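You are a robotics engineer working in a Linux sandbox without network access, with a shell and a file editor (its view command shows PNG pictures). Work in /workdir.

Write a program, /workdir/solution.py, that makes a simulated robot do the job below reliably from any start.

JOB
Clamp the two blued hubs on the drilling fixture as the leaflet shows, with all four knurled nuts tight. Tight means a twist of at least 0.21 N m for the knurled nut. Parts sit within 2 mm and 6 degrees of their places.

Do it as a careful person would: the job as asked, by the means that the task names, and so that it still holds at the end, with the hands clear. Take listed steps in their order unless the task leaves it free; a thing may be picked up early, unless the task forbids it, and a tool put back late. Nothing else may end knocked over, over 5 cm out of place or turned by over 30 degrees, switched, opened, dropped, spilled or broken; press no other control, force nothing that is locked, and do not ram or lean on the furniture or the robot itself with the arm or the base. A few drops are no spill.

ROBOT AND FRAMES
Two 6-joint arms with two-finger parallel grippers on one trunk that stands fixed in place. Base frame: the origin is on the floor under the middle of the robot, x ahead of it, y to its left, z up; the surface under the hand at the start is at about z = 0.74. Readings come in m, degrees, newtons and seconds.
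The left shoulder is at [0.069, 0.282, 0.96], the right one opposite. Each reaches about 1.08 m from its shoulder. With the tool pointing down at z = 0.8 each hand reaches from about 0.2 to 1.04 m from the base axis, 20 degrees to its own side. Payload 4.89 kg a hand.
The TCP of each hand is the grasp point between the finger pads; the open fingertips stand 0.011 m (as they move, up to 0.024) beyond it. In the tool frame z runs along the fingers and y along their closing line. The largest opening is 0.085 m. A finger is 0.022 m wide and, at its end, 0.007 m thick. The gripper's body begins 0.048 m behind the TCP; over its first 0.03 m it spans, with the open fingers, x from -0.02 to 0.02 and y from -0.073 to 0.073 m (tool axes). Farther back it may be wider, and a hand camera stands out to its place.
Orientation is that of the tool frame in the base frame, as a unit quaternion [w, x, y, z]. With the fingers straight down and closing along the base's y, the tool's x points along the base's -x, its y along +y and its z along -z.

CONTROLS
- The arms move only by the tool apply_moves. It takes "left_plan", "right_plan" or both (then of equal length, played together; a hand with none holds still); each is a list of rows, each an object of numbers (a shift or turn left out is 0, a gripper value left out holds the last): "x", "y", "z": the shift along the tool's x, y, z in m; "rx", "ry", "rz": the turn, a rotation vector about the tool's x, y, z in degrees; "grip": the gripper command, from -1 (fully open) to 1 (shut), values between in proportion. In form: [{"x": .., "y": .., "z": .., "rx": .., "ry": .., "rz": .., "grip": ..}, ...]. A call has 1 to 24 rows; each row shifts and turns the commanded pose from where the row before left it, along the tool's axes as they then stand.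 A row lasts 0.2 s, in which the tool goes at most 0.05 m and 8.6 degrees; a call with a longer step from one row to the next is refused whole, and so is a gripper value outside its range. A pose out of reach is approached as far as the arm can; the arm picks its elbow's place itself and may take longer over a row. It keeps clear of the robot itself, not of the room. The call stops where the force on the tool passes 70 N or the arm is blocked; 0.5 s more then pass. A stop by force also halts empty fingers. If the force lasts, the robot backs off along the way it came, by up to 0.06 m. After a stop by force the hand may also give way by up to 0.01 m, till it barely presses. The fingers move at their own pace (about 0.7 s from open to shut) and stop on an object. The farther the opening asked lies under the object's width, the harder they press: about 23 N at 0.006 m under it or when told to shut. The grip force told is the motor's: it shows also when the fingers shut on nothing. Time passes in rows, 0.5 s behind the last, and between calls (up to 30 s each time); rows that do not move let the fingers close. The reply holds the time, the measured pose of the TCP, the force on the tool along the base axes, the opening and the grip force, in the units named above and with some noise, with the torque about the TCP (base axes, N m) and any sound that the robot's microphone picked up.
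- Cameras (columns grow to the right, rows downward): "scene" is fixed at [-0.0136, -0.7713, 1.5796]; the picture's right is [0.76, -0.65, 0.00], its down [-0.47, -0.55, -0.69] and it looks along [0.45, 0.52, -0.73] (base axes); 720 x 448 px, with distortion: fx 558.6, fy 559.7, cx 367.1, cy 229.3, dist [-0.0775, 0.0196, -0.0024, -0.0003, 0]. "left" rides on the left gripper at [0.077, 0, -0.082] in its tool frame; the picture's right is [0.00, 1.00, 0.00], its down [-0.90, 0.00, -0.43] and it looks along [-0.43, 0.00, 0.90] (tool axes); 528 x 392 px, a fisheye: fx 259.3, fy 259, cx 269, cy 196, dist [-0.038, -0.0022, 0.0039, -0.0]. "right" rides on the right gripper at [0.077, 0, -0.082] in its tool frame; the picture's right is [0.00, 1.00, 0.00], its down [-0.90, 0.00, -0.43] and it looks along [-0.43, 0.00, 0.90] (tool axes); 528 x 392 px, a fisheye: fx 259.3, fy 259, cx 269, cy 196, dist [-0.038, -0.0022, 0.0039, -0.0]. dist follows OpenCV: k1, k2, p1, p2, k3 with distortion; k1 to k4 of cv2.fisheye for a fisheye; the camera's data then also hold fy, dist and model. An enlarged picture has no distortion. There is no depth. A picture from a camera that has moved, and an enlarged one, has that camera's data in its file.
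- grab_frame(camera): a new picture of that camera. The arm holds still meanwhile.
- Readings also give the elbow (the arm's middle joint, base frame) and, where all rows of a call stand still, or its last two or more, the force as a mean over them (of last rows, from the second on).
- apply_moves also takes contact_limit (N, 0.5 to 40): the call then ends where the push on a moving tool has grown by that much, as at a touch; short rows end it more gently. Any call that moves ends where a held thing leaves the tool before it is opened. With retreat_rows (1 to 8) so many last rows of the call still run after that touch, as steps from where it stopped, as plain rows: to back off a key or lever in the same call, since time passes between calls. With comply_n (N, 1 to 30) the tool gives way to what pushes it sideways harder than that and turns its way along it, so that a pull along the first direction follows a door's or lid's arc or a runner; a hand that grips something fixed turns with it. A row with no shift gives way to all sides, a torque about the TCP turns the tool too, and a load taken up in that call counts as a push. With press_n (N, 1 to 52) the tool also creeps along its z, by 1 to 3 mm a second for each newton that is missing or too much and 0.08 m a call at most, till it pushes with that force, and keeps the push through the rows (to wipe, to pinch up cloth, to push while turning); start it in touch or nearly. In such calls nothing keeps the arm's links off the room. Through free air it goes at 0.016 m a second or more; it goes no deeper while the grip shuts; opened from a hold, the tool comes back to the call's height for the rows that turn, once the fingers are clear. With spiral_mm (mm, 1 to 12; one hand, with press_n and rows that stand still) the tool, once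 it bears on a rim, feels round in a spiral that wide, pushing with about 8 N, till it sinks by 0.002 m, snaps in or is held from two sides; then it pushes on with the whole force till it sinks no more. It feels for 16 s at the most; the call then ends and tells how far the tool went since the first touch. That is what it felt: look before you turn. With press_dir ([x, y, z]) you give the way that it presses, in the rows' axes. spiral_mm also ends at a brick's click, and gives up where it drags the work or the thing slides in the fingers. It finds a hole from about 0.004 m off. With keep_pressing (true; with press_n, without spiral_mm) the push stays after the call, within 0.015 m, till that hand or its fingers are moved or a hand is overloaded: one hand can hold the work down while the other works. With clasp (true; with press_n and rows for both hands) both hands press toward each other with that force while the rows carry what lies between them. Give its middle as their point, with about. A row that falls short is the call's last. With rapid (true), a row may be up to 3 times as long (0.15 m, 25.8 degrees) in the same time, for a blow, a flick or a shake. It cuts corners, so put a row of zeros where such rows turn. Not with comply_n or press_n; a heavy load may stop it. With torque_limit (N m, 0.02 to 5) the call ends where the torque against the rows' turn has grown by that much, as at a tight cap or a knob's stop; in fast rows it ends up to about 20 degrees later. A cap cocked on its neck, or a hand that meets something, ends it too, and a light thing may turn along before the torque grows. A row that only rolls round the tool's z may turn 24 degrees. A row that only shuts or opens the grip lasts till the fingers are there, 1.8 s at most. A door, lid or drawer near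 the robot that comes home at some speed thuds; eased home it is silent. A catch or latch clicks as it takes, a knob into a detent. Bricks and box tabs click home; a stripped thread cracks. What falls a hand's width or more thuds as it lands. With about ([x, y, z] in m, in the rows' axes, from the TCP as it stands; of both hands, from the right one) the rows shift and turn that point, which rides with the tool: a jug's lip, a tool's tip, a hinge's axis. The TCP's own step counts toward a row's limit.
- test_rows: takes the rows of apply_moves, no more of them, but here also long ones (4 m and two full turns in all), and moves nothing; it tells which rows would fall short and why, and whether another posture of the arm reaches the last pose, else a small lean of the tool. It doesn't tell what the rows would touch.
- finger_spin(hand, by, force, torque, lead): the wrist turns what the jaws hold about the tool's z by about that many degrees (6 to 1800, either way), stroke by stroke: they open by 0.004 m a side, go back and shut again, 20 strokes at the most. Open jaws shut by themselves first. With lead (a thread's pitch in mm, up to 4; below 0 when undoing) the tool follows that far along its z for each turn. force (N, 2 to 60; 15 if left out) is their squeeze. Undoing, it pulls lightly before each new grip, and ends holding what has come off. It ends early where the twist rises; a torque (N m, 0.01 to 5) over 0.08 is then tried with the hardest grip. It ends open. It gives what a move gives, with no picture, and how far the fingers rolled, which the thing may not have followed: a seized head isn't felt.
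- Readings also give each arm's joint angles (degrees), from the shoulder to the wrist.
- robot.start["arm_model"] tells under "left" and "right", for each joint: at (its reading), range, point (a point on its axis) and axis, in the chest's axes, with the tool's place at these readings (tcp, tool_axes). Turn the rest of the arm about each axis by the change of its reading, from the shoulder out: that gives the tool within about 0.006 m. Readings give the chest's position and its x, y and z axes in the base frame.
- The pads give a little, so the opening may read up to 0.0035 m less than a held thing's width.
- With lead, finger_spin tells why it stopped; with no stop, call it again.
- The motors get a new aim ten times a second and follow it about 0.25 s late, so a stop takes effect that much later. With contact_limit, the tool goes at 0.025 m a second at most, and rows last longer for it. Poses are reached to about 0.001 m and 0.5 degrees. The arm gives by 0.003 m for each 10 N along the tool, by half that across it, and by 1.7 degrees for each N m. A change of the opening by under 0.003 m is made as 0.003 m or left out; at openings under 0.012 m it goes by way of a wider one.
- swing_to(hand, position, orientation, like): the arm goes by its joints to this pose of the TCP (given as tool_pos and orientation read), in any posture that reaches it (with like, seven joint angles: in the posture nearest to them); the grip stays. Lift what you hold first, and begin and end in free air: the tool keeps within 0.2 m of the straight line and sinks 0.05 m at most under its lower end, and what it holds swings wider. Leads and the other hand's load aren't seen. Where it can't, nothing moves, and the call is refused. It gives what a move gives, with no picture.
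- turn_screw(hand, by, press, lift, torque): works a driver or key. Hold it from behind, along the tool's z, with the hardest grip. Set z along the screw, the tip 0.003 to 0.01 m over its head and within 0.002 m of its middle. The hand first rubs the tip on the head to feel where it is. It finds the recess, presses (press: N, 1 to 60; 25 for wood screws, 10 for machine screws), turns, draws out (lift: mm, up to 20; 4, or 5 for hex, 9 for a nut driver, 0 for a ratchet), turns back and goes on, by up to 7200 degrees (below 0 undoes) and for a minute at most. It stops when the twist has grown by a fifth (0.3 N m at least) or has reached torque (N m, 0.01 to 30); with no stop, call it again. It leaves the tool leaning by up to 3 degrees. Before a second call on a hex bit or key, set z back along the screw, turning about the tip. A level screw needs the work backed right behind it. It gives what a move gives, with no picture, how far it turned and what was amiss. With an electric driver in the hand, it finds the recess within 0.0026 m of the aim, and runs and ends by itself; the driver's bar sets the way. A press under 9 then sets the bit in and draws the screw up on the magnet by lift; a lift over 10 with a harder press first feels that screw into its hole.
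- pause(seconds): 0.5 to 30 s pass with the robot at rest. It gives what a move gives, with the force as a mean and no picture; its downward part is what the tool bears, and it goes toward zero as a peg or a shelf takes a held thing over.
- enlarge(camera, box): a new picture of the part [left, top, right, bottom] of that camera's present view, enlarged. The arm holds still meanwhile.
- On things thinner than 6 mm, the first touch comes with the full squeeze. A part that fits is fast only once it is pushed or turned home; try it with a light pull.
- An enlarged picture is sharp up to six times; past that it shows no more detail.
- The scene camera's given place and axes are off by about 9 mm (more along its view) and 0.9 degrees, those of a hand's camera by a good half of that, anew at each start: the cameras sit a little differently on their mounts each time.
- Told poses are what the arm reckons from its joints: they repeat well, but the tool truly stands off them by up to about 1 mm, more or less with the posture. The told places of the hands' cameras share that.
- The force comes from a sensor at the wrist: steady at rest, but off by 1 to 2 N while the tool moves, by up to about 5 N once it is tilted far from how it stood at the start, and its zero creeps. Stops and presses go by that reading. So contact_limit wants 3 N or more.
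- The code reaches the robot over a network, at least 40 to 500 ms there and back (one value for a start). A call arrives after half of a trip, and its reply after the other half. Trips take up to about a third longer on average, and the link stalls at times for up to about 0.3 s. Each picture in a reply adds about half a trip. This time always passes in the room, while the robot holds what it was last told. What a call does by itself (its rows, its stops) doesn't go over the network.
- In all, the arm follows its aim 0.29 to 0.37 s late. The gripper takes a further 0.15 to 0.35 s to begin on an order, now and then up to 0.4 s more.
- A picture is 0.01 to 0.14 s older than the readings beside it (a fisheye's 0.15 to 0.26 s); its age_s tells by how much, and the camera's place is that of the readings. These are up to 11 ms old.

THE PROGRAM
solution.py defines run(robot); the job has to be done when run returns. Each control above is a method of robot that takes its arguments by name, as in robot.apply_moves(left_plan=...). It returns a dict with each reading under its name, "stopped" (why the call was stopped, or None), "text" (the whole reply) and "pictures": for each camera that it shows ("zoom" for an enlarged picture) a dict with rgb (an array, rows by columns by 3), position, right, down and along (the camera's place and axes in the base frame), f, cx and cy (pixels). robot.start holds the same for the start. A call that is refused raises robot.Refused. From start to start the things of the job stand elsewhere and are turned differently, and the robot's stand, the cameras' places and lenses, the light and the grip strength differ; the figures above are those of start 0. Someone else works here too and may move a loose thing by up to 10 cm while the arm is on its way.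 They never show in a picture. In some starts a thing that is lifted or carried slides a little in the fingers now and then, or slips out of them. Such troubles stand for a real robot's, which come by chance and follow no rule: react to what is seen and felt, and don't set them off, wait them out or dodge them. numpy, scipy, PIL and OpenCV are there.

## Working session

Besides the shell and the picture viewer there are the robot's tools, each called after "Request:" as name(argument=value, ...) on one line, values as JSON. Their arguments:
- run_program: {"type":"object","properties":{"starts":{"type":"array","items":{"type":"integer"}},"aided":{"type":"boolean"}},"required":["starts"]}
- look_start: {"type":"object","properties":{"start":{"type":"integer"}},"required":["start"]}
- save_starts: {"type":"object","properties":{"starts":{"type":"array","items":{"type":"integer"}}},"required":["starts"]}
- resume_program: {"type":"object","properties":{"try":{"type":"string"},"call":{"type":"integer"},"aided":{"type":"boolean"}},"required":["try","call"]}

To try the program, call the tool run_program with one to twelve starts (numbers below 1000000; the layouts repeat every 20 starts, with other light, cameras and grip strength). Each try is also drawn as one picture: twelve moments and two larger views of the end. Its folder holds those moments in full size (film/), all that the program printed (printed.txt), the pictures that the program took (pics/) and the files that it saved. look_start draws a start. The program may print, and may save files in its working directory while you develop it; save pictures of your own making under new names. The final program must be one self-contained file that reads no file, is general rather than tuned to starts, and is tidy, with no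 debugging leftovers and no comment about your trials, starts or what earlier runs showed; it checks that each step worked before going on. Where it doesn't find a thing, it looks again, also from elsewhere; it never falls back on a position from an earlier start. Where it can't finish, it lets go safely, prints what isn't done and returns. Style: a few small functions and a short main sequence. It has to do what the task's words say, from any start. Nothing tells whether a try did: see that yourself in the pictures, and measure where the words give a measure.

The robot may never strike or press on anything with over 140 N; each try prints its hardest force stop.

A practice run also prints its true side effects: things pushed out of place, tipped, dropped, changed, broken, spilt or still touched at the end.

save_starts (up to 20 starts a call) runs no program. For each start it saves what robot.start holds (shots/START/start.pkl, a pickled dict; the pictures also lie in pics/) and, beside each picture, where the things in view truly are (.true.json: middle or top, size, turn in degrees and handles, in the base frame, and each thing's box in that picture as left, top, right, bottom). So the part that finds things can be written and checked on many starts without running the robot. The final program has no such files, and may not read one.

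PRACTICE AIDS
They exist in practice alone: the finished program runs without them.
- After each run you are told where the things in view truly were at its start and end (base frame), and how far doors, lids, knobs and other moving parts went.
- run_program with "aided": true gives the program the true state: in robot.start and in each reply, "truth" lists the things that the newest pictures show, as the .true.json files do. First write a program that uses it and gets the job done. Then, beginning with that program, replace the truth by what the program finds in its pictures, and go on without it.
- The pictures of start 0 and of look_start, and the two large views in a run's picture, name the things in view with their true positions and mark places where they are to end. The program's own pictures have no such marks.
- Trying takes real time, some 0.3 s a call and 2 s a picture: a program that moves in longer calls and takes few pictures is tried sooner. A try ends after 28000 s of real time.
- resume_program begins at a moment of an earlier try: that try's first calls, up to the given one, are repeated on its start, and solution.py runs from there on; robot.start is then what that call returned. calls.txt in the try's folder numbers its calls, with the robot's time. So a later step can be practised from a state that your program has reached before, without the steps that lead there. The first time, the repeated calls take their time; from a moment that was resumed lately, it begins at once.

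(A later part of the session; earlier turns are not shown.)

```bash
cd /workdir && sed -n 400,820p solution.py
```

```text
    solids: list
    looks: list
    grips: list = ()
    entry: float = 0       # how far it goes down from first touch to its seat

    @property
    def radius(self):
        return self.solids[0][2:5].max()

    @cached_property
    def points(self):
        return np.vstack([look.edges[:, 0] for look in self.looks])

    def lowest(self, pose):
        return carry(pose, self.points)[:, 2].min()


UPRIGHT = np.eye(4)
POST_LYING = frame(z=9 * MM, tilt=90)
NUT_ON_RIM, NUT_INVERTED = frame(z=14.6 * MM, tilt=90), frame(z=17 * MM, tilt=180)
STRAP_ON_SIDE = [nudge([0, 0, 12.5 * MM, angle, 0, 0]) for angle in (np.pi / 2, -np.pi / 2)]
STRAP_INVERTED = nudge([0, 0, 12 * MM, np.pi, 0, 0])
POCKETS = (-65, 65)
PEGS = (-75, -25, 25, 75)

PLATE = Kind(
    "fixture",
    [slab(110, 135, 25)] + [disc(7, 33, x, y) for x, y in product((-98, 98), (-123, 123))]
    + [disc(4, 90, x, y) for x, y in product((-58, 58), POCKETS)],
    [Look(UPRIGHT,
          [("metal", grid((-30, 30), (0, -110, 110), 25), 0.5), ("metal", outline(100, 125, 25), 0.6),
           ("green", outline(130, 155, 25), 0.3), ("not green", outline(105, 130, 25), 0.6),
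           ("not metal", outline(116, 141, 25), 0.3)],
          [rectangle(109.9, 134.9, 25, 30)]
          + [rim(*edge, 0, y, 32) for edge in ((30.25, 25, 0), (29.25, 24, -1), (29.25, 13, -20)) for y in POCKETS]
          + [rim(*edge, x, y, 12) for edge in ((6.25, 25, 0), (5.25, 24, -1)) for x, y in product((-87, 87), POCKETS)],
          range(-30, 31, 3))])

BLOCK = Kind(
    "washer block", [slab(45, 100, 18)] + [disc(6, 26, -23, y) for y in PEGS],
    [Look(UPRIGHT,
          [("metal", grid((0,), (0, -90, 90, -50, 50), 18), 0.7), ("metal", outline(39, 94, 18), 0.7),
           ("green", outline(55, 110, 18), 0.4), ("not metal", grid((22.5,), PEGS, 18), 0.3)],
          [rectangle(45, 100, 18, 20)] + [rim(4.5, 18, 0, 22.5, y, 8) for y in PEGS], range(-90, 90, 3))])

LEAFLET = Kind(
    "leaflet", [slab(75 - x / 2, 212, 1.73 * x + 35, 75 + x / 2) for x in range(0, 150, 20)],
    [Look(UPRIGHT,
          [("metal", sheet((6,), (0, -100, 100, -200, 200)), 0.7),
           ("green", grid((-12,), range(-200, 201, 40), 0), 0.6),
           ("metal", sheet((20, 50, 80), (-204, 204)), 0.6), ("not metal", sheet((10, 25, 40), (-220, 220)), 0.6)],
          [line((0, -210, 0), (0, 210, 0), count=30)] + [line((0, y, 0), (50, y, 86.6)) for y in (-210, 210)],
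          range(-30, 31, 2))])

RING = Kind(
    "nest ring", [disc(29, 32)],
    [Look(UPRIGHT,
          [("brass", circle(26, 32), 0.45), ("not brass", circle(20, 32), 0.5), ("not brass", circle(32, 32), 0.5)],
          [rim(23.15, 30.75, -1), rim(24.4, 32), rim(27.75, 32), rim(28.95, 30.75, 1)])],
    leaning(58, 16), entry=12)

HUB = Kind(
    "hub", [disc(33, 37), disc(16, 72)],
    [Look(UPRIGHT,
          [("not green", circle(13, 72), 0.7), ("blue", circle(28, 37), 0.5), ("not blue", circle(13, 72), 0.5),
           ("not blue", circle(34, 37), 0.6)],
          [rim(9.95, 71, -1), rim(10.9, 72), rim(15, 72), rim(16, 71, 1), rim(18, 37.3, 20),
           rim(30.45, 37, 3, count=48)])],
    leaning(32, 44), entry=26)

POST = Kind(
    "heel post", [disc(9, 42), disc(3.5, 50)],
    [Look(UPRIGHT,
          [("not green", circle(6, 42, count=12), 0.8), ("not green", circle(1.5, 44, count=4), 0.6),
           ("metal", circle(6.5, 42, count=12), 0.4), ("not metal", circle(12, 42), 0.4),
           ("green", circle(17, 42), 0.3)],
          [rim(2.3, 50, count=12), rim(8.35, 42.1, 1), rim(8.9, 41.4), rim(9, 36, 20), rim(9, 30.5, 20)]),
     Look(POST_LYING,
          [("red", grid((-8,), (0, -4, 4), 33.3), 0.5), ("metal", grid((-8.5,), (-2, 2), 26), 0.3),
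           ("not green", ridge((9, 14), (9, 20), (9, 40), (5, 3), (5, 8), (3, 47)), 0.85),
           ("not metal", np.vstack([grid((0,), (-13, 13), z) for z in (5, 16, 26, 36, 46)]), 0.75),
           ("not red", ridge((9, 24), (9, 41), (3, 48)), 0.7),
           ("not metal", ridge((3, -8), (3, -12), (3, 58)), 0.6)],
          [rim(9, z, 20) for z in (11.3, 30.5, 36, 41.7)] + [rim(4.8, 0.3, 20, count=12)]
          + [line((0, y * r, low), (0, y * r, high), (-1, 0, 0), count)
             for y in (-1, 1) for r, low, high, count in ((5, 1, 9, 3), (9, 12, 41, 10), (3.5, 44, 49, 2))],
          range(0, 360, 6), clarity=0.45)],
    leaning(18, 21) + leaning(18, 29, cost=1) + leaning(18, 21, (-30, -45), corner=-3)
    + [Grip(18, 3, 0, along, spin, cost=30 + abs(along - 27) / 3, rest=POST_LYING)
       for along, spin in product((27, 15, 38), (0, 180))]
    + [Grip(50, 3, 0, 25, spin, aside, cost=38 + abs(aside) / 2, rest=POST_LYING)
       for aside, spin in product((0, -6, 6), (90, -90))],
    entry=11)

STRAP_EDGES = (prism([(-39, 0), (37, 0), (37, 4), (17, 12), (-39, 12)], 12.4)
               + [rim(radius, z, 0, x, up=z - 6, count=12) for radius, x in ((5.35, 0), (4.85, -29)) for z in (0, 12)])

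STRAP = Kind(
    "strap", [slab(38, 12.5, 12, -1)],
    [Look(UPRIGHT,
          [("not green", grid((10, -34, 32), (0,), 9), 0.8), ("dark", outline(35, 10, 10) - [MM, 0, 0], 0.6),
           ("not dark", outline(43, 17, 7), 0.5)],
          [line((-38, y, 11.9), (17, y, 11.9)) for y in (-12.25, 12.25)]
          + [line((-38, y, 0), (36, y, 0), (0, y, -2)) for y in (-12.5, 12.5)]
          + [line((x, -12, 0), (x, 12, 0), (x, 0, -6), 8) for x in (-39, 37)]
          + [line((x, -12, z), (x, 12, z), count=8) for x, z in ((-38.8, 11.9), (17.1, 12), (36.9, 4))]
          + [rim(*edge, count=16) for edge in ((5.35, 12), (4.4, 11, -1), (4.85, 12, 0, -29), (3.8, 11, -1, -29))],
          range(0, 360, 6)),
     *(fallen(rest, grid((-13, -35, 12, 33), (0, -9, 9), 3), outline(43, half, 0), STRAP_EDGES, yaws=range(0, 360, 6))
       for rest, half in ((STRAP_INVERTED, 17), (STRAP_ON_SIDE[0], 14), (STRAP_ON_SIDE[1], 14)))],
    [grip for along, spin in product((-4, 8, -16, -27), (0, 180))
     for grip in leaning(25, 2.5, along=along, spin=spin, cost=abs(along + 4) / 6)]
    + [grip for spin in (90, -90) for grip in leaning(76, 1.2, (0, 20, -20, 30, -30), along=-1, spin=spin, cost=8)]
    + [grip for spin, (rest, height) in product((90, -90), ((UPRIGHT, 2.6), (STRAP_INVERTED, 5)))
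       for grip in tipping(76, height, (0, -3), along=-1, spin=spin, rest=rest)]
    + [Grip(76, height, 0, -1, spin, cost=30, rest=rest) for spin in (90, -90)
       for rest, height in ((STRAP_INVERTED, 2.5), (STRAP_ON_SIDE[0], 10), (STRAP_ON_SIDE[1], 10))],
    entry=34)

WASHER = Kind(
    "washer", [disc(11.5, 5)],
    [Look(UPRIGHT,
          [("not green", circle(8, 5, count=12), 0.8), ("metal", circle(8, 5), 0.5), ("green", circle(15, 3), 0.4),
           ("not metal", circle(1.5, 3, count=4), 0.5)],
          [rim(4.95, 5), rim(10.9, 5), rim(11.45, 4.4, 1)])],
    leaning(23, 2, sink=4) + [Grip(23, 4, sink=6, cost=15)], entry=22)

NUT = Kind(
    "knurled nut", [disc(15, 17)],
    [Look(UPRIGHT,
          [("not green", circle(9, 17, count=12), 0.8), ("dark", circle(12.5, 17), 0.55),
           ("not dark", circle(20, 12), 0.6)],
          [rim(4.3, 16.1, -1, count=16), rim(5.15, 17, count=16), rim(13.85, 17), rim(14.9, 15.8), rim(14.9, 7.5, 20)]),
     fallen(NUT_ON_RIM, circle(11, 12, count=12), circle(21, 0),
            [rim(14.2, 16.7, 1), rim(14.9, 8, 1, up=-0.3), rim(9.6, 0.4, 1, up=-1), rim(5.15, 17, count=8)]
            + [line((0, y * r, low), (0, y * r, high), (-1, 0, 0), count)
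               for y in (-1, 1) for r, low, high, count in ((10, 1, 4, 2), (15, 8, 16, 6))],
            yaws=range(0, 360, 6), clarity=0.7),
     fallen(NUT_INVERTED, circle(11, 12, count=12), circle(21, 0),
            [rim(*edge, up=-1) for edge in ((4.3, 0.9, -1), (5.15, 0), (9.2, 0), (10, 0.8, 1), (13.85, 7), (14.9, 8, 3),
                                            (14.9, 15.9, 20))])],
    leaning(30, 5) + tipping(30, 4.6, (-2, 0)) + tipping(30, 4.6, (-2, 0), rest=NUT_INVERTED)
    + [Grip(30, 2, cost=30, rest=NUT_INVERTED)]
    + [Grip(30, 7, 0, 12, spin, cost=30, rest=NUT_ON_RIM) for spin in (0, 180)],
    entry=10)

LOOSE = (HUB, RING, STRAP, NUT, POST, WASHER)


@lru_cache
def hand_points(opening):
    """Points on the gripper and its camera, in the tool frame; close enough that a stud cannot pass between."""
    half, tip = opening / 2 / MM, fingertip(opening) / MM
    points = []
    for rise, thick in ((0, 7.5), (6, 14), (14, 14.5), (22, 15), (30, 20), (42, 31)):
        across = half + np.linspace(0, thick, 3)
        points.append(grid(np.linspace(-11, 11, 5), np.r_[across, -across], tip - rise))
    points += [grid((-20, -10, 0, 10, 20), np.linspace(-1, 1, 15) * (63 + half / 4), z) for z in (-46, -85)]
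    points += [grid((-20, 20), np.linspace(-1, 1, 11) * (63 + half / 4), z) for z in (-59, -72, -98)]
    points += [grid((-18, 0, 18), np.array([-60, -50, 50, 60]) * (1 + half / 200), -30)]
    points += [grid((-58, -51, -45), np.linspace(-20, 20, 6), z) for z in (-80, -99, -118)]
    points += [grid(np.linspace(60, 100, 6), np.linspace(-22, 22, 7), z) for z in (-76, -94, -112)]
    points += [circle(radius, z, count=12) for radius, z in ((40, -100), (45, -150), (60, -190), (65, -245))]
    return np.vstack(points)


# ---------------------------------------------------------------- pictures

def camera_pose(picture):
    pose = frame(*picture["position"])
    axes = np.array([picture["right"], picture["down"], picture["along"]]).T
    pose[:3, :3] = Rotation.from_matrix(axes).as_matrix()
    return pose


def ramp(values, zero, one):
    return np.clip((values - zero) / (one - zero), 0, 1)


def blur(image, sigma):
    return cv2.GaussianBlur(image, (0, 0), sigma)


class View:
    """An enlarged picture from a hand camera, with the camera's calibrated pose."""

    def __init__(self, picture, tool, opening, mount, bias):
        self.rgb = picture["rgb"].astype(np.float32)
        self.size = np.array(self.rgb.shape[1::-1])
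        self.focal, self.centre = picture["f"], np.array([picture["cx"], picture["cy"]])
        self.tool, self.opening = tool, opening
        self.told = bias @ camera_pose(picture)
        self.pose = self.told @ mount

    def pixels(self, points):
        local = (points - self.pose[:3, 3]) @ self.pose[:3, :3]
        return self.focal * local[..., :2] / np.maximum(local[..., 2:], 1e-3) + self.centre

    def rays(self, pixels):
        flat = (pixels - self.centre) / self.focal
        return np.concatenate([flat, np.ones_like(flat[..., :1])], -1) @ self.pose[:3, :3].T

    def ground(self, pixels, height):
        """Where the rays through these pixels meet a level plane."""
        rays = self.rays(pixels)
        return self.pose[:3, 3] + rays * (height - self.pose[2, 3]) / np.minimum(rays[..., 2:], -0.05)

    def shows(self, points):
        """Whether the points lie in the picture and not behind the gripper."""
        pixels = self.pixels(points)
        shown = ((pixels > 2) & (pixels < self.size - 3)).all(-1)
        eye = carry(inv(self.tool), self.pose[:3, 3])
        rays = carry(inv(self.tool), points) - eye
        for x in (12 * MM, 0.0, -12 * MM):
            share = (x - eye[0]) / np.minimum(rays[..., 0], -1e-6)
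            y, z = eye[1] + share * rays[..., 1], eye[2] + share * rays[..., 2]
            finger = (abs(y) > self.opening / 2 - 1.5 * MM) & (z < fingertip(self.opening) + 2.5 * MM)
            shown &= ~((share < 1) & (finger | (z < -35 * MM)))
        return shown

    def steep(self, point):
        """Whether the camera looks down on the point steeply enough to trust what it misses."""
        return unit(self.pose[:3, 3] - point)[2] > 0.82

    def sample(self, image, points):
        column, row = np.moveaxis(np.clip(self.pixels(points) + 0.5, 0, self.size - 1).astype(int), -1, 0)
        return image[row, column]

    @cached_property
    def tones(self):
        """How much each pixel is of each colour, with the bench's green mat as the white balance."""
        logs = np.log(blur(self.rgb, 1.0) + 3)
        mat = (logs[..., 1] > logs[..., 0] + 0.12) & (logs[..., 1] > logs[..., 2] + 0.09) & (logs[..., 1] > 4)
        reference = np.median(logs[mat], 0) if mat.mean() > 0.03 else np.log([84, 108, 84])
        red, light, blue = np.moveaxis(logs - reference - [0.26, 0, 0.26], -1, 0)
        warm, rosy = red - blue, red - light
        plain = ramp(abs(warm), 0.4, 0.25)
        green = ramp(light - (red + blue) / 2, 0.09, 0.18) * plain
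        tones = {"green": green,
                 "metal": (1 - green) * plain * ramp(light, -0.45, -0.2),
                 "dark": (1 - green) * plain * ramp(light, 0.2, -0.05),
                 "brass": ramp(warm, 0.35, 0.6) * ramp(rosy, -0.05, 0.05) * ramp(light, -0.5, -0.25),
                 "blue": ramp(warm, -0.15, -0.35),
                 "red": ramp(rosy, 0.03, 0.3) * ramp(light - blue, 0.45, 0.25)}
        tones.update({f"not {name}": 1 - tone for name, tone in tones.items()})
        grid = np.dstack(np.meshgrid(*map(np.arange, self.size)))
        shown = self.shows(self.pose[:3, 3] + self.rays(grid))
        return {name: np.where(shown, tone, np.nan).astype(np.float32) for name, tone in tones.items()}

    @cached_property
    def slopes(self):
        """The gradients of brightness, greenness and warmth, as complex numbers."""
        channels = self.rgb @ np.array([[1, 1, 1], [-1.2, 2.4, -1.2], [1, 0, -1]], np.float32).T
        rows, columns = np.gradient(blur(channels, max(0.9, self.focal / 900)), axis=(0, 1))
        return columns + 1j * rows

    @cached_property
    def grain(self):
        """Each pixel's edge direction with its angle doubled; near length one on a clear edge."""
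        sigma = max(0.8, self.focal / 900)
        doubled = (self.slopes ** 2).sum(-1)
        energy = blur((abs(self.slopes) ** 2).sum(-1), sigma)
        return (blur(doubled.real, sigma) + 1j * blur(doubled.imag, sigma)) / (energy + 5 * np.median(energy))

    def project(self, edges, pose):
        """The edge points that can be seen with their shape at this pose: index, pixel and normal."""
        points, along, facing = carry(pose, edges[:, 0]), edges[:, 1] @ pose[:3, :3].T, edges[:, 2] @ pose[:3, :3].T
        seen = np.flatnonzero(self.shows(points) & (((self.pose[:3, 3] - points) * facing).sum(-1) > 0))
        pixels = self.pixels(points[seen])
        return seen, pixels, unit(self.pixels(points[seen] + along[seen] * MM) - pixels) @ [[0, 1], [-1, 0]]

    def agreement(self, edges, pose, shifts=np.zeros(3)):
        """How well the picture's edges run along those of the shape: about 0 by chance, 1 at best."""
        seen, _, normals = self.project(edges, pose)
        grain = self.sample(self.grain, carry(pose, edges[seen, 0]) + shifts[..., None, :])
        return (grain * (normals @ [1, -1j]) ** 2).real.sum(-1) / max(len(seen), 0.3 * len(edges))

    def snap(self, pixels, normals, reach):
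        """For each pixel, the clearest edge point within reach along its normal."""
        offsets = np.linspace(-reach, reach, int(4 * reach) + 3)
        columns, rows = np.moveaxis(pixels[:, None] + normals[:, None] * offsets[:, None], -1, 0)
        slopes = [map_coordinates(self.slopes[..., c], [rows, columns], order=1, mode="nearest") for c in range(3)]
        strength = norm((np.array(slopes) * (normals @ [1, -1j])[:, None]).real, axis=0)
        peaks = (strength[:, 1:-1] >= strength[:, :-2]) & (strength[:, 1:-1] >= strength[:, 2:])
        rated = peaks * strength[:, 1:-1] * np.exp(-(offsets[1:-1] / reach) ** 2)
        best = rated.argmax(1) + 1
        before, peak, after = (strength[np.arange(len(best)), best + k] for k in (-1, 0, 1))
        fine = np.clip(0.5 * (after - before) / np.maximum(2 * peak - before - after, 1e-6), -1, 1)
        found = offsets[best] + fine * (offsets[1] - offsets[0])
        return pixels + normals * found[:, None], ramp(rated.max(1), 0, 3 * np.median(abs(self.slopes[::8, ::8])) + 1)


def fit(views, edges, where, slack, reaches):
    """Fit a shape's edges to the pictures.

    where(numbers, view) gives the shape's pose; the numbers start at zero and are expected to stay
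    within slack. The search for edges narrows through reaches (millimetres). Returns the numbers.
    """
    numbers = np.zeros(len(slack))
    for reach in reaches:
        matches = []
        for view in views:
            pose = where(numbers * slack, view)
            seen, pixels, normals = view.project(edges, pose)
            span = max(1.5, reach * MM * view.focal / norm(pose[:3, 3] - view.pose[:3, 3]))
            found, weight = view.snap(pixels, normals, span)
            matches.append((view, edges[seen, 0], found, normals * weight[:, None] * 4 / span))

        def misses(guess):
            apart = [((view.pixels(carry(where(guess * slack, view), points)) - found) * normals).sum(-1)
                     for view, points, found, normals in matches]
            return np.concatenate(apart + [guess])

        numbers = least_squares(misses, numbers, loss="soft_l1", max_nfev=15).x
    return numbers * slack


def tone_score(views, marks, spots, turned):
    """Rate places for a thing by its colours; returns the places that pass, and their scores."""
    scores = np.ones(len(spots))
    for tone, points, least in marks:
        values = np.hstack([view.sample(view.tones[tone], spots[:, None] + carry(turned, points)) for view in views])
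        share = np.nansum(values, 1) / np.maximum(np.isfinite(values).sum(1), 0.75 * values.shape[1])
        spots, scores = spots[share > least], (scores * share)[share > least]
    return spots, scores


def scan(view, look, most=8):
    """The places where a thing's colours fit best, as (score, pose)."""
    step = 2 + len(look.yaws) // 20
    pixels = step * np.argwhere(view.tones["not green"][::step, ::step] > 0.5)[:, ::-1]
    rest = raised(look.rest, BENCH)
    anchor = look.marks[0][1][0]
    seeds = view.ground(pixels, carry(rest, anchor)[2])
    table = []
    for yaw in look.yaws:
        turned = frame(yaw=yaw) @ rest
        spots, scores = tone_score([view], look.marks, seeds - carry(turned, anchor), turned)
        table.append(np.c_[scores, spots[:, :2], np.full(len(spots), yaw)])
    table, found = np.vstack(table), []
    while len(table) and len(found) < most:
        score, x, y, yaw = table[table[:, 0].argmax()]
        found.append((score, frame(x, y, yaw=yaw) @ rest))
        table = table[norm(table[:, 1:3] - (x, y), axis=1) > 15 * MM]
    return found


def trace(views, look, rest, shifts):
    """For each turn of a thing on ground of any colour, its best shift from this pose, as (rating, pose)."""
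    marks = [mark for mark in look.marks if mark[0] not in ("green", "not metal")]
    tone, anchor = marks[0][0], marks[0][1][0]
    shifts, _ = tone_score(views, [(tone, anchor[None], 0.5)], shifts, rest)
    pivot = frame(*carry(rest, anchor))
    for yaw in look.yaws if len(shifts) else ():
        turned = pivot @ frame(yaw=yaw) @ inv(pivot) @ rest
        passed, scores = tone_score(views, marks, shifts, turned)
        if len(passed):
            passed = passed[scores > 0.6 * scores.max()]
            ratings = np.mean([view.agreement(look.edges, turned, passed) for view in views], 0)
            yield ratings.max() / look.clarity, frame(*passed[ratings.argmax()]) @ turned


def align(view, edges, pose, turns):
    """Of the poses within a few millimetres and these turns, the one that fits the picture's edges best."""
    shifts = grid(np.linspace(-6, 6, 21), np.linspace(-6, 6, 21), 0)
    ratings = np.array([view.agreement(edges, spun(pose, turn), shifts) for turn in turns])
    turn, shift = np.unravel_index(ratings.argmax(), ratings.shape)
    return frame(*shifts[shift]) @ spun(pose, turns[turn])


def refine(view, look, pose, edges, reaches):
    """Slide and turn a resting thing's pose onto its edges in the picture."""
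    def where(numbers, _=None):
        return frame(*numbers[:2]) @ spun(pose, numbers[2])

    return where(fit([view], edges, where, [5 * MM, 5 * MM, 8 if len(look.yaws) > 1 else 1e-6], reaches))


# ---------------------------------------------------------------- what is on the bench

@dataclass(eq=False)
class Part:
    kind: Kind
    pose: np.ndarray
    look: Look = None
    quality: float = 0.0
    failed: list = field(default_factory=list)    # the grips that were tried on it in vain

    def __post_init__(self):
        self.look = self.look or self.kind.looks[0]

    @property
    def middle(self):
        return carry(self.pose, [0, 0, max(solid[5] for solid in self.kind.solids) / 2])

    def distance(self, points):
        """How far each point is from the part; about zero or less inside it."""
        solids = np.array(self.kind.solids)
        local = carry(inv(self.pose), points)[..., None, :]
        beside = norm(np.maximum(abs(local[..., :2] - solids[:, :2]) - solids[:, 2:4], 0), axis=-1) - solids[:, 4]
        return np.maximum(beside, np.maximum(local[..., 2] - solids[:, 5], -local[..., 2])).min(-1)


def distance(parts, points):
    return np.min([part.distance(points) for part in parts] + [np.ones(points.shape[:-1])], 0)


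def in_sight(view, points, parts):
    """Whether nothing of these parts stands between the points and the camera."""
    rays = unit(view.pose[:3, 3] - points)
    along = np.array([2, 6, 10, 15, 20, 26, 33, 41, 50, 60, 72, 85, 100])[:, None, None] * MM
    return (distance(parts, points + along * rays) > 0.3 * MM).all(0)


def locate(view, kind, look, pose, others):
    """Fit a part near this pose; its quality tells how well the picture's edges bear it out."""
    found = []
    turns = np.arange(-9, 10, 1.5) if len(look.yaws) > 1 else [0]
    for start in (pose, spun(pose, 180)) if kind is STRAP else (pose,):
        edges = look.edges[in_sight(view, carry(start, look.edges[:, 0]), others)]
        if len(edges) < 0.4 * len(look.edges):
```

```bash
cd /workdir && sed -n 820,1200p solution.py
```

```text
        if len(edges) < 0.4 * len(look.edges):
            return Part(kind, pose, look)
        fitted = refine(view, look, align(view, edges, start, turns), edges, (1.2, 0.8, 0.5))
        found.append(Part(kind, fitted, look, view.agreement(edges, fitted) / look.clarity))
    return max(found, key=lambda part: part.quality)


def tilted(kind, look):
    """The look's resting pose and, for a lying part, the same with one end propped up."""
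    for tilt in range(-48, 49, 12) if len(look.yaws) > 1 else [0]:
        pose = frame(tilt=tilt) @ look.rest
        yield raised(pose, kind.lowest(look.rest) - kind.lowest(pose))


def settle(views, kind, look, pose):
    """Fit a part to several pictures; it leaves its height and tilt only where that fits clearly better."""
    middle = frame(*Part(kind, pose).middle)

    def where(numbers, _=None):
        return middle @ nudge(numbers) @ inv(middle) @ pose

    found = []
    for freedom, handicap in ((1e-6, 0.0), (1.0, 0.05)):
        slack = np.array([4 * MM, 4 * MM, 4 * MM * freedom, 0.2 * freedom, 0.2 * freedom, 0.15])
        fitted = where(fit(views, look.edges, where, slack, (2, 1.2, 0.8, 0.5)))
        quality = np.mean([view.agreement(look.edges, fitted) for view in views]) / look.clarity
        sunk = kind.lowest(pose) - kind.lowest(fitted)    # a small depth in what it rests on is an error of the fit
        found.append(Part(kind, raised(fitted, sunk * (0 < sunk < 2 * MM)), look, quality - handicap))
    return max(found, key=lambda part: part.quality)


class Bench:
    """The parts as they were last seen."""

    def __init__(self):
        self.furniture, self.seated, self.loose = {}, [], []
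        self.wanted = list(LOOSE)
        self.spots = grid(range(200, 1001, 20), range(-700, 701, 20), BENCH / MM)
        self.on_mat = np.zeros(len(self.spots), bool)

    def others(self, part=None):
        return [other for other in [*self.furniture.values(), *self.seated, *self.loose] if other is not part]

    def staying(self, parts):
        """What is sure to stay where it is, or may do so, when one of these parts is taken."""
        return self.others(parts[0] if len(parts) == 1 else None)

    def placed(self, kind):
        return [part for part in self.seated if part.kind is kind]

    def lying(self, kind):
        return [part for part in self.loose if part.kind is kind]

    def at_hand(self, kind):
        return [part for part in self.lying(kind) if len(part.failed) < 7]

    def finish(self, kind):
        """All parts of this kind are in place, so nothing else can be one."""
        self.wanted.remove(kind)
        self.loose = [part for part in self.loose if part.kind is not kind]

    def shows(self, view, part):
        """Whether the picture shows the part in this pose; a cocked ring differs only a little from a seated one."""
        seen = locate(view, part.kind, part.look, part.pose, self.others(part))
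        least, slack = (0.74, 1.6 * MM) if part.kind is RING else (0.4, 3 * MM)
        return seen.quality > least and gap(seen.pose, part.pose) < slack

    def find_furniture(self, kind, views):
        """Note the best sighting of a fixed thing; returns whether it is known now."""
        for view in views:
            for _, pose in scan(view, kind.looks[0], most=2):
                edges = kind.looks[0].edges
                pose = refine(view, kind.looks[0], pose, edges, (12, 6, 3, 1.5))
                quality = view.agreement(edges, pose) * np.sqrt(len(view.project(edges, pose)[0]) / len(edges))
                known = self.furniture.get(kind)
                if quality > (min(known.quality, 0.8 if gap(pose, known.pose) > 5 * MM else 1) if known else 0.62):
                    self.furniture[kind] = Part(kind, pose, quality=quality)
        return kind in self.furniture

    def candidates(self, view, kind, look):
        """Where a part of this kind may be in the picture, as (score, pose)."""
        pegs = PEGS if kind is WASHER and BLOCK in self.furniture else ()
        poses = [self.furniture[BLOCK].pose @ frame(-23 * MM, y * MM, 26 * MM) for y in pegs]
        return [(0.55, pose) for pose in poses if view.shows(carry(pose, circle(12, 5))).all()] + scan(view, look)

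    def sightings(self, view):
        """The loose parts in a picture; larger ones go first and explain away what they cover."""
        fixed, found = [*self.furniture.values(), *self.seated], []
        for kind in self.wanted:
            for look in (look for look in kind.looks if not look.fallen):
                for score, pose in self.candidates(view, kind, look):
                    top = carry(pose, look.marks[0][1]).mean(0, keepdims=True)
                    foot = np.r_[top[0, :2], BENCH + 4 * MM]
                    if score > 0.4 and in_sight(view, top, fixed + found)[0] and distance(found, foot) > 4 * MM:
                        part = locate(view, kind, look, pose, fixed + found)
                        coloured = tone_score([view], look.marks, np.zeros((1, 3)), part.pose)[1].any()
                        if (coloured or len(look.yaws) == 1) and part.quality > max(0.52, 1.25 - score):
                            found.append(part)
        return found

    def suspects(self, view, kind):
        """Places in the picture that have the colours of a fallen part, though nothing is known to be there."""
        rated = [(score, Part(kind, pose).middle)
                 for look in kind.looks if look.fallen for score, pose in scan(view, look)]
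        spots = []
        for score, spot in sorted(rated, key=lambda pair: -pair[0]):
            on_bench = (norm(self.spots[self.on_mat] - spot, axis=1) < 0.08).any()
            free = distance(self.others(), spot) > 5 * MM and in_sight(view, spot[None], self.others())[0]
            if score > 0.7 and on_bench and free and all(norm(spot - other) > 0.06 for other in spots):
                spots.append(spot)
        return spots[:2]

    def update(self, view):
        """Take in a picture: note what it shows, and forget what it should have shown."""
        green = view.sample(view.tones["green"], self.spots[:, None] + circle(35, 0, count=12))
        self.on_mat |= view.shows(self.spots[:, None] + circle(35, 0, count=4)).all(1) & (green.mean(1) > 0.9)
        seen = self.sightings(view)
        for old in list(self.loose):
            same = [new for new in seen if new.kind is old.kind and norm(new.middle - old.middle) < 12 * MM]
            seen = [new for new in seen if new not in same]
            points = carry(old.pose, old.look.edges[:, 0])
            plain = view.shows(points).mean() > 0.9 and in_sight(view, points, self.others(old) + seen).mean() > 0.6
            if same and not old.look.fallen:
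                old.pose, old.look, old.quality = same[0].pose, same[0].look, same[0].quality
            elif plain:
                again = locate(view, old.kind, old.look, old.pose, self.others(old))
                if again.quality > 0.45:
                    old.pose = again.pose
                elif view.steep(old.middle):
                    self.loose.remove(old)
        for new in seen:
            rivals = [old for old in self.loose if min(old.distance(new.middle), new.distance(old.middle)) < 3 * MM]
            if all(new.quality > min(old.quality, 0.72) for old in rivals):
                self.loose = [old for old in self.loose if old not in rivals] + [new]

    def hunt(self, views, kind, point):
        """The best fit for a fallen part round a point; it may lie any way up, on other things or against them."""
        near = [other for other in self.others() if other.distance(point) < 0.14]
        levels = {round(other.pose[2, 3] + solid[5], 3) for other in near for solid in other.kind.solids
                  if solid[2:5].max() > kind.radius / 2 and other.pose[2, 2] > 0.99 and other.kind is not LEAFLET}
        square = grid(np.arange(-90, 90), np.arange(-90, 90), 0)
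        hopes = []
        for look, level in product(kind.looks, levels | {BENCH}):
            for rest in tilted(kind, look):
                rest = frame(*point[:2], level) @ rest
                shifts = square[distance(near, square + carry(rest, look.marks[0][1][0])) > 2 * MM]
                hopes += [(*hope, look) for hope in trace(views, look, rest, shifts)]
        found = [settle(views, kind, look, pose) for _, pose, look in sorted(hopes, key=lambda hope: -hope[0])[:12]]
        found = [part for part in found
                 if part.quality > 0.5 and distance(near, carry(part.pose, part.look.marks[0][1])).min() > MM
                 and distance(self.lying(kind) + self.placed(kind), part.middle) > MM]
        return max(found, key=lambda part: part.quality, default=None)

    def free_spots(self):
        """A few empty places on the green mat, near the fixture and apart from each other."""
        empty = self.spots[self.on_mat & (distance(self.others(), self.spots + [0, 0, 2 * MM]) > 0.06)]
        spots = []
        for spot in sorted(empty, key=lambda spot: norm(spot - self.furniture[PLATE].pose[:3, 3])):
            if len(spots) < 8 and all(norm(spot - other) > 0.09 for other in spots):
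                spots.append(spot)
        return spots


# ---------------------------------------------------------------- choosing a grasp

PLAY = 10 * MM             # how much wider than a part the jaws stand round it
FINGERTIPS = Grip(4, 0)    # the jaws nearly shut, with their tips on a surface


@dataclass(eq=False)
class Plan:
    """One arm takes one part in one grip and puts it down."""
    cost: float
    arm: Arm
    part: Part
    grip: Grip
    start: np.ndarray    # the part's pose where it lies, turned as the grip needs it
    goal: np.ndarray     # the same where it is put
    place: Part          # what stands there afterwards
    taken: bool = False  # whether the jaws got hold of the part


def stances(part):
    """The poses that look the same as the part's: a round part may be turned any way about its axis."""
    return [part.pose @ frame(yaw=yaw) for yaw in range(0, 360, 360 if part.kind is STRAP else 15)]


def strain(arm, tool):
    """How awkward a tool pose is for the arm; infinite where it is out of reach."""
    stretch, roll = arm.posture(tool)
    lifted = arm.posture(raised(tool, max(0.0, arm.TRAVEL_HEIGHT - tool[2, 3])))[0]
    shoulder = norm(carry(tool, [0, 0, -0.242])[:2] - arm.other.base[:2])
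    if max(stretch, lifted) > 0.805 or stretch < 0.16 or shoulder < 0.28 or abs(roll) > 170:
        return np.inf
    return 12 * (ramp(lifted, 0.76, 0.805) + ramp(stretch, 0.33, 0.16) + ramp(shoulder, 0.36, 0.28)) + (roll / 120) ** 2


def crowding(things, grip, tool):
    """How tight the room round the hand is; infinite where it would touch something."""
    points = carry(tool, np.vstack([hand_points(grip.width), hand_points(min(grip.width + PLAY, 0.085))]))
    room = distance([thing for thing in things if thing.kind not in LOOSE or gap(thing.pose, tool) < 0.3], points).min()
    return np.inf if room < 1.5 * MM or points[:, 2].min() < BENCH + 0.8 * MM else 10 * ramp(room, 9 * MM, 0) ** 2


def holds(arms, things, part, grip, margin=0.0):
    """For each arm that can hold the part so among these things: the cost, and the part's stance."""
    best = {}
    for stance in stances(part):
        tool = stance @ grip.tool
        strains = {arm: strain(arm, tool) + 30 * abs(tool[2, 1]) for arm in arms if tool[2, 2] < -0.45}
        hopeful = [arm for arm in strains if strains[arm] < best.get(arm, [np.inf])[0]]
        crowd = crowding(things, grip, raised(tool, margin)) if hopeful else np.inf
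        best.update({arm: (strains[arm] + crowd, stance) for arm in hopeful
                     if strains[arm] + crowd < best.get(arm, [np.inf])[0]})
    return best


def effort(arms, things, part):
    """The least cost at which an arm can hold the part among these things."""
    return min((grip.cost + cost for grip in part.kind.grips for cost, _ in holds(arms, things, part, grip).values()),
               default=np.inf)


def choose(arms, bench, parts, places):
    """The cheapest plan that takes one of the parts to one of the places, or None."""
    plans, tested = [], set()
    grips = sorted(parts[0].kind.grips, key=lambda grip: grip.cost)
    for grip, next_cost in zip(grips, [grip.cost for grip in grips[1:]] + [np.inf]):
        picks = [(part, arm, *hold)
                 for part in parts for arm, hold in holds(arms, bench.others(part), part, grip).items()]
        for place in places if picks else ():
            goals = holds(arms, bench.staying(parts), place, grip, 2 * MM)
            for part, arm, cost, start in picks:
                if arm in goals:
                    cost += grip.cost + goals[arm][0] + 3 * len(part.failed) + 5 * part.failed.count(grip) ** 2
                    cost += 2 * gap(arm.aim, start) + 4 * gap(start, place.pose) + 5 * abs(start[1, 3] - arm.base[1])
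                    plans.append(Plan(cost, arm, part, grip, start, goals[arm][1], place))
        for plan in sorted(plans, key=lambda plan: plan.cost)[:20]:
            if plan.cost < next_cost + 3 and plan not in tested:
                tested.add(plan)
                if plan.arm.can_reach(plan.start @ plan.grip.tool, plan.goal @ plan.grip.tool):
                    return plan
    return None


def choose_detour(arms, bench, parts, places):
    """A plan that lays a part on a free spot, as the first of the fewest moves that bring it to a place, or None."""
    kind = parts[0].kind
    stops = [Part(kind, frame(*spot, yaw) @ look.rest, look)
             for spot in bench.free_spots() for look in kind.looks for yaw in look.yaws[::10]]
    things = bench.staying(parts)
    handles = {stop: {(arm, grip) for grip in kind.grips
                      for arm, (cost, _) in holds(arms, things, stop, grip, 2 * MM).items()
                      if cost < 6 or stop in places}
               for stop in stops + places}
    plan = None
    while places and not plan:
        onward = set().union(*map(handles.pop, places))
        places = [stop for stop in handles if handles[stop] & onward]
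        for look in kind.looks:
            plan = plan or choose(arms, bench, parts, [place for place in places if place.look is look])
    return plan


def choose_drag(arms, bench, part):
    """A stroke of the fingertips on a part's top that rolls it toward open ground, as (arm, start, end), or None."""
    things, body, strokes = bench.others(part), carry(part.pose, part.kind.points), []
    top, axis = body[body[:, 2] > body[:, 2].max() - 0.5 * MM], part.pose[:3, 2]
    for point, yaw, reach, spin in product(top[::len(top) // 12 + 1], range(0, 360, 15), (5, 9, 15), (0, 180)):
        lane = frame(*point, yaw) @ frame((9 - reach) * MM)
        tools = [lane @ frame(share * reach * MM, yaw=spin) @ FINGERTIPS.tool for share in (0, 1, 2)]
        arm = min(arms, key=lambda arm: strain(arm, tools[0]))
        if all(strain(arm, tool) < np.inf and crowding(things, FINGERTIPS, tool) < np.inf for tool in tools):
            rolled = body + reach * MM * (lane[:3, 0] - (lane[:3, 0] @ axis) * axis)
            room = np.minimum(distance(things, rolled), 0.04).mean()
            strokes.append((room - 0.1 * norm(point - part.middle), arm, tools[0], tools[-1]))
    return max(strokes, key=lambda stroke: stroke[0])[1:] if strokes else None


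# ---------------------------------------------------------------- choosing a way to carry a part

def bends(arm, poses):
    """The level path itself, and versions of it that swing out sideways where the arm may go."""
    shares = np.linspace(0, np.pi, len(poses))
    sideways = np.cross([0, 0, 1], poses[-1][:3, 3] - poses[0][:3, 3])
    yield poses
    for bow, wave in product((-0.3, -0.2, -0.1, 0.1, 0.2, 0.3), (-0.1, 0, 0.1)):
        shifts = bow * np.sin(shares) + wave * np.sin(2 * shares)
        bent = [frame(*sideways * shift) @ pose for shift, pose in zip(shifts, poses)]
        in_front = max(map(arm.behind, bent)) <= max(map(arm.behind, poses))
        if in_front and all(strain(arm, pose) < np.inf for pose in bent):
            yield bent


def exposure(bench, poses, held):
    """The length of a path, with stretches counting more where the part hangs over other things."""
    below = np.array([np.r_[(pose @ held)[:2, 3], BENCH + 2 * MM] for pose in poses])
    weights = 1 + 6 * ramp(distance(bench.others(), below), 0.06, 0.02)
    return norm(np.diff(below, axis=0), axis=1) @ weights[1:]


def skim(bench, poses, load):
    """The level path, lowered until the load's points just pass over everything."""
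    points = np.array([carry(pose, load) for pose in poses])
    lifts = BENCH + 32 * MM - points[..., 2].min(1)
    close = np.ones(len(poses), bool)
    while close.any():
        close[close] = distance(bench.others(), points[close] + lifts[close, None, None] * [0, 0, 1]).min(1) < 15 * MM
        lifts[close] += 5 * MM
    apart = abs(np.arange(len(poses)) - np.arange(len(poses))[:, None])
    return list(map(raised, poses, (lifts - 0.02 * np.maximum(apart - 1, 0)).max(1)))


def carrying_way(arm, bench, plan, held):
    """Poses that take a held part slowly to over its goal, low and over bare mat as far as may be."""
    start, end = (at_height(pose, arm.TRAVEL_HEIGHT) for pose in (arm.aim, plan.goal @ inv(held)))
    level = [start] + arm.route(start, end, step=0.02)
    shape = plan.part.kind.looks[0].edges[::3, 0]
    load = np.vstack([hand_points(plan.grip.width)[::2], carry(held, shape), carry(held, shape * [1, 1, 0])])
    low = skim(bench, min(bends(arm, level), key=lambda poses: exposure(bench, poses, held)), load)
    corners = low if arm.can_follow(low[::len(low) // 20 + 1]) else level
    return [pose for a, b in zip([arm.aim] + corners, corners) for pose in arm.between(a, b, step=0.025, turn=8.3)]


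# ---------------------------------------------------------------- the job

class Job:
    def __init__(self, robot):
        self.robot = robot
        self.arms = [Arm(robot, "right"), Arm(robot, "left")]
        self.arms[0].other, self.arms[1].other = self.arms[::-1]
        self.bench = Bench()
        self.twists = []    # what each nut has borne

    @property
    def plate(self):
        return self.bench.furniture[PLATE].pose

    def use(self, arm):
        arm.other.park()
        return arm

    def view_from(self, arm, spot, height, yaw, lean, target, radius):
        """Look at the target from over the spot, or from as near to there as the arm gets."""
        self.use(arm)
        with suppress(Trouble):
            arm.travel(arm.overhead(spot, height, yaw, lean))
        return arm.look(target, radius)

    # ------------------------------------------------------------ getting to know the bench

    def find_plate(self, arm):
        for x, y in ((0.52, -0.05), (0.7, -0.05), (0.55, -0.3), (0.55, 0.2), (0.4, 0)):
            view = self.view_from(arm, (x, y), 0.48, 0, 10, [x + 0.08, y, BENCH], 0.4)
            for score, pose in scan(view, PLATE.looks[0], most=1):
                if score > 0.4:
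                    self.bench.furniture[PLATE] = Part(PLATE, pose)
                    return
        raise Trouble("the fixture was not found")

    def calibrate(self, arm):
        """Find the hand camera's true mounting from views of the plate; returns the plate's pose."""
        look = PLATE.looks[0]
        middle = carry(self.plate, [0, 0, 25 * MM])
        ahead = np.degrees(np.arctan2(*(middle - arm.base)[1::-1]))

        def view_of(point, yaw, offset, height, radius):
            return self.view_from(arm, point + offset, height, ahead + yaw, 0, point, radius)

        def fit_to(views, start, reaches):
            def plate(numbers):
                return start @ frame(*numbers[:2], yaw=numbers[2])

            numbers = fit(views, look.edges, lambda n, view: view.pose @ inv(view.pose @ nudge(n[3:])) @ plate(n),
                          [0.02, 0.02, 5, 0.01, 0.01, 0.01, 0.02, 0.02, 0.02], reaches)
            arm.mount = arm.mount @ nudge(numbers[3:])
            for view in views:
                view.pose = view.told @ arm.mount
            return plate(numbers)

        far = [view_of(middle, yaw, shift * frame(yaw=ahead)[:3, 0], 0.33, 0.19)
```

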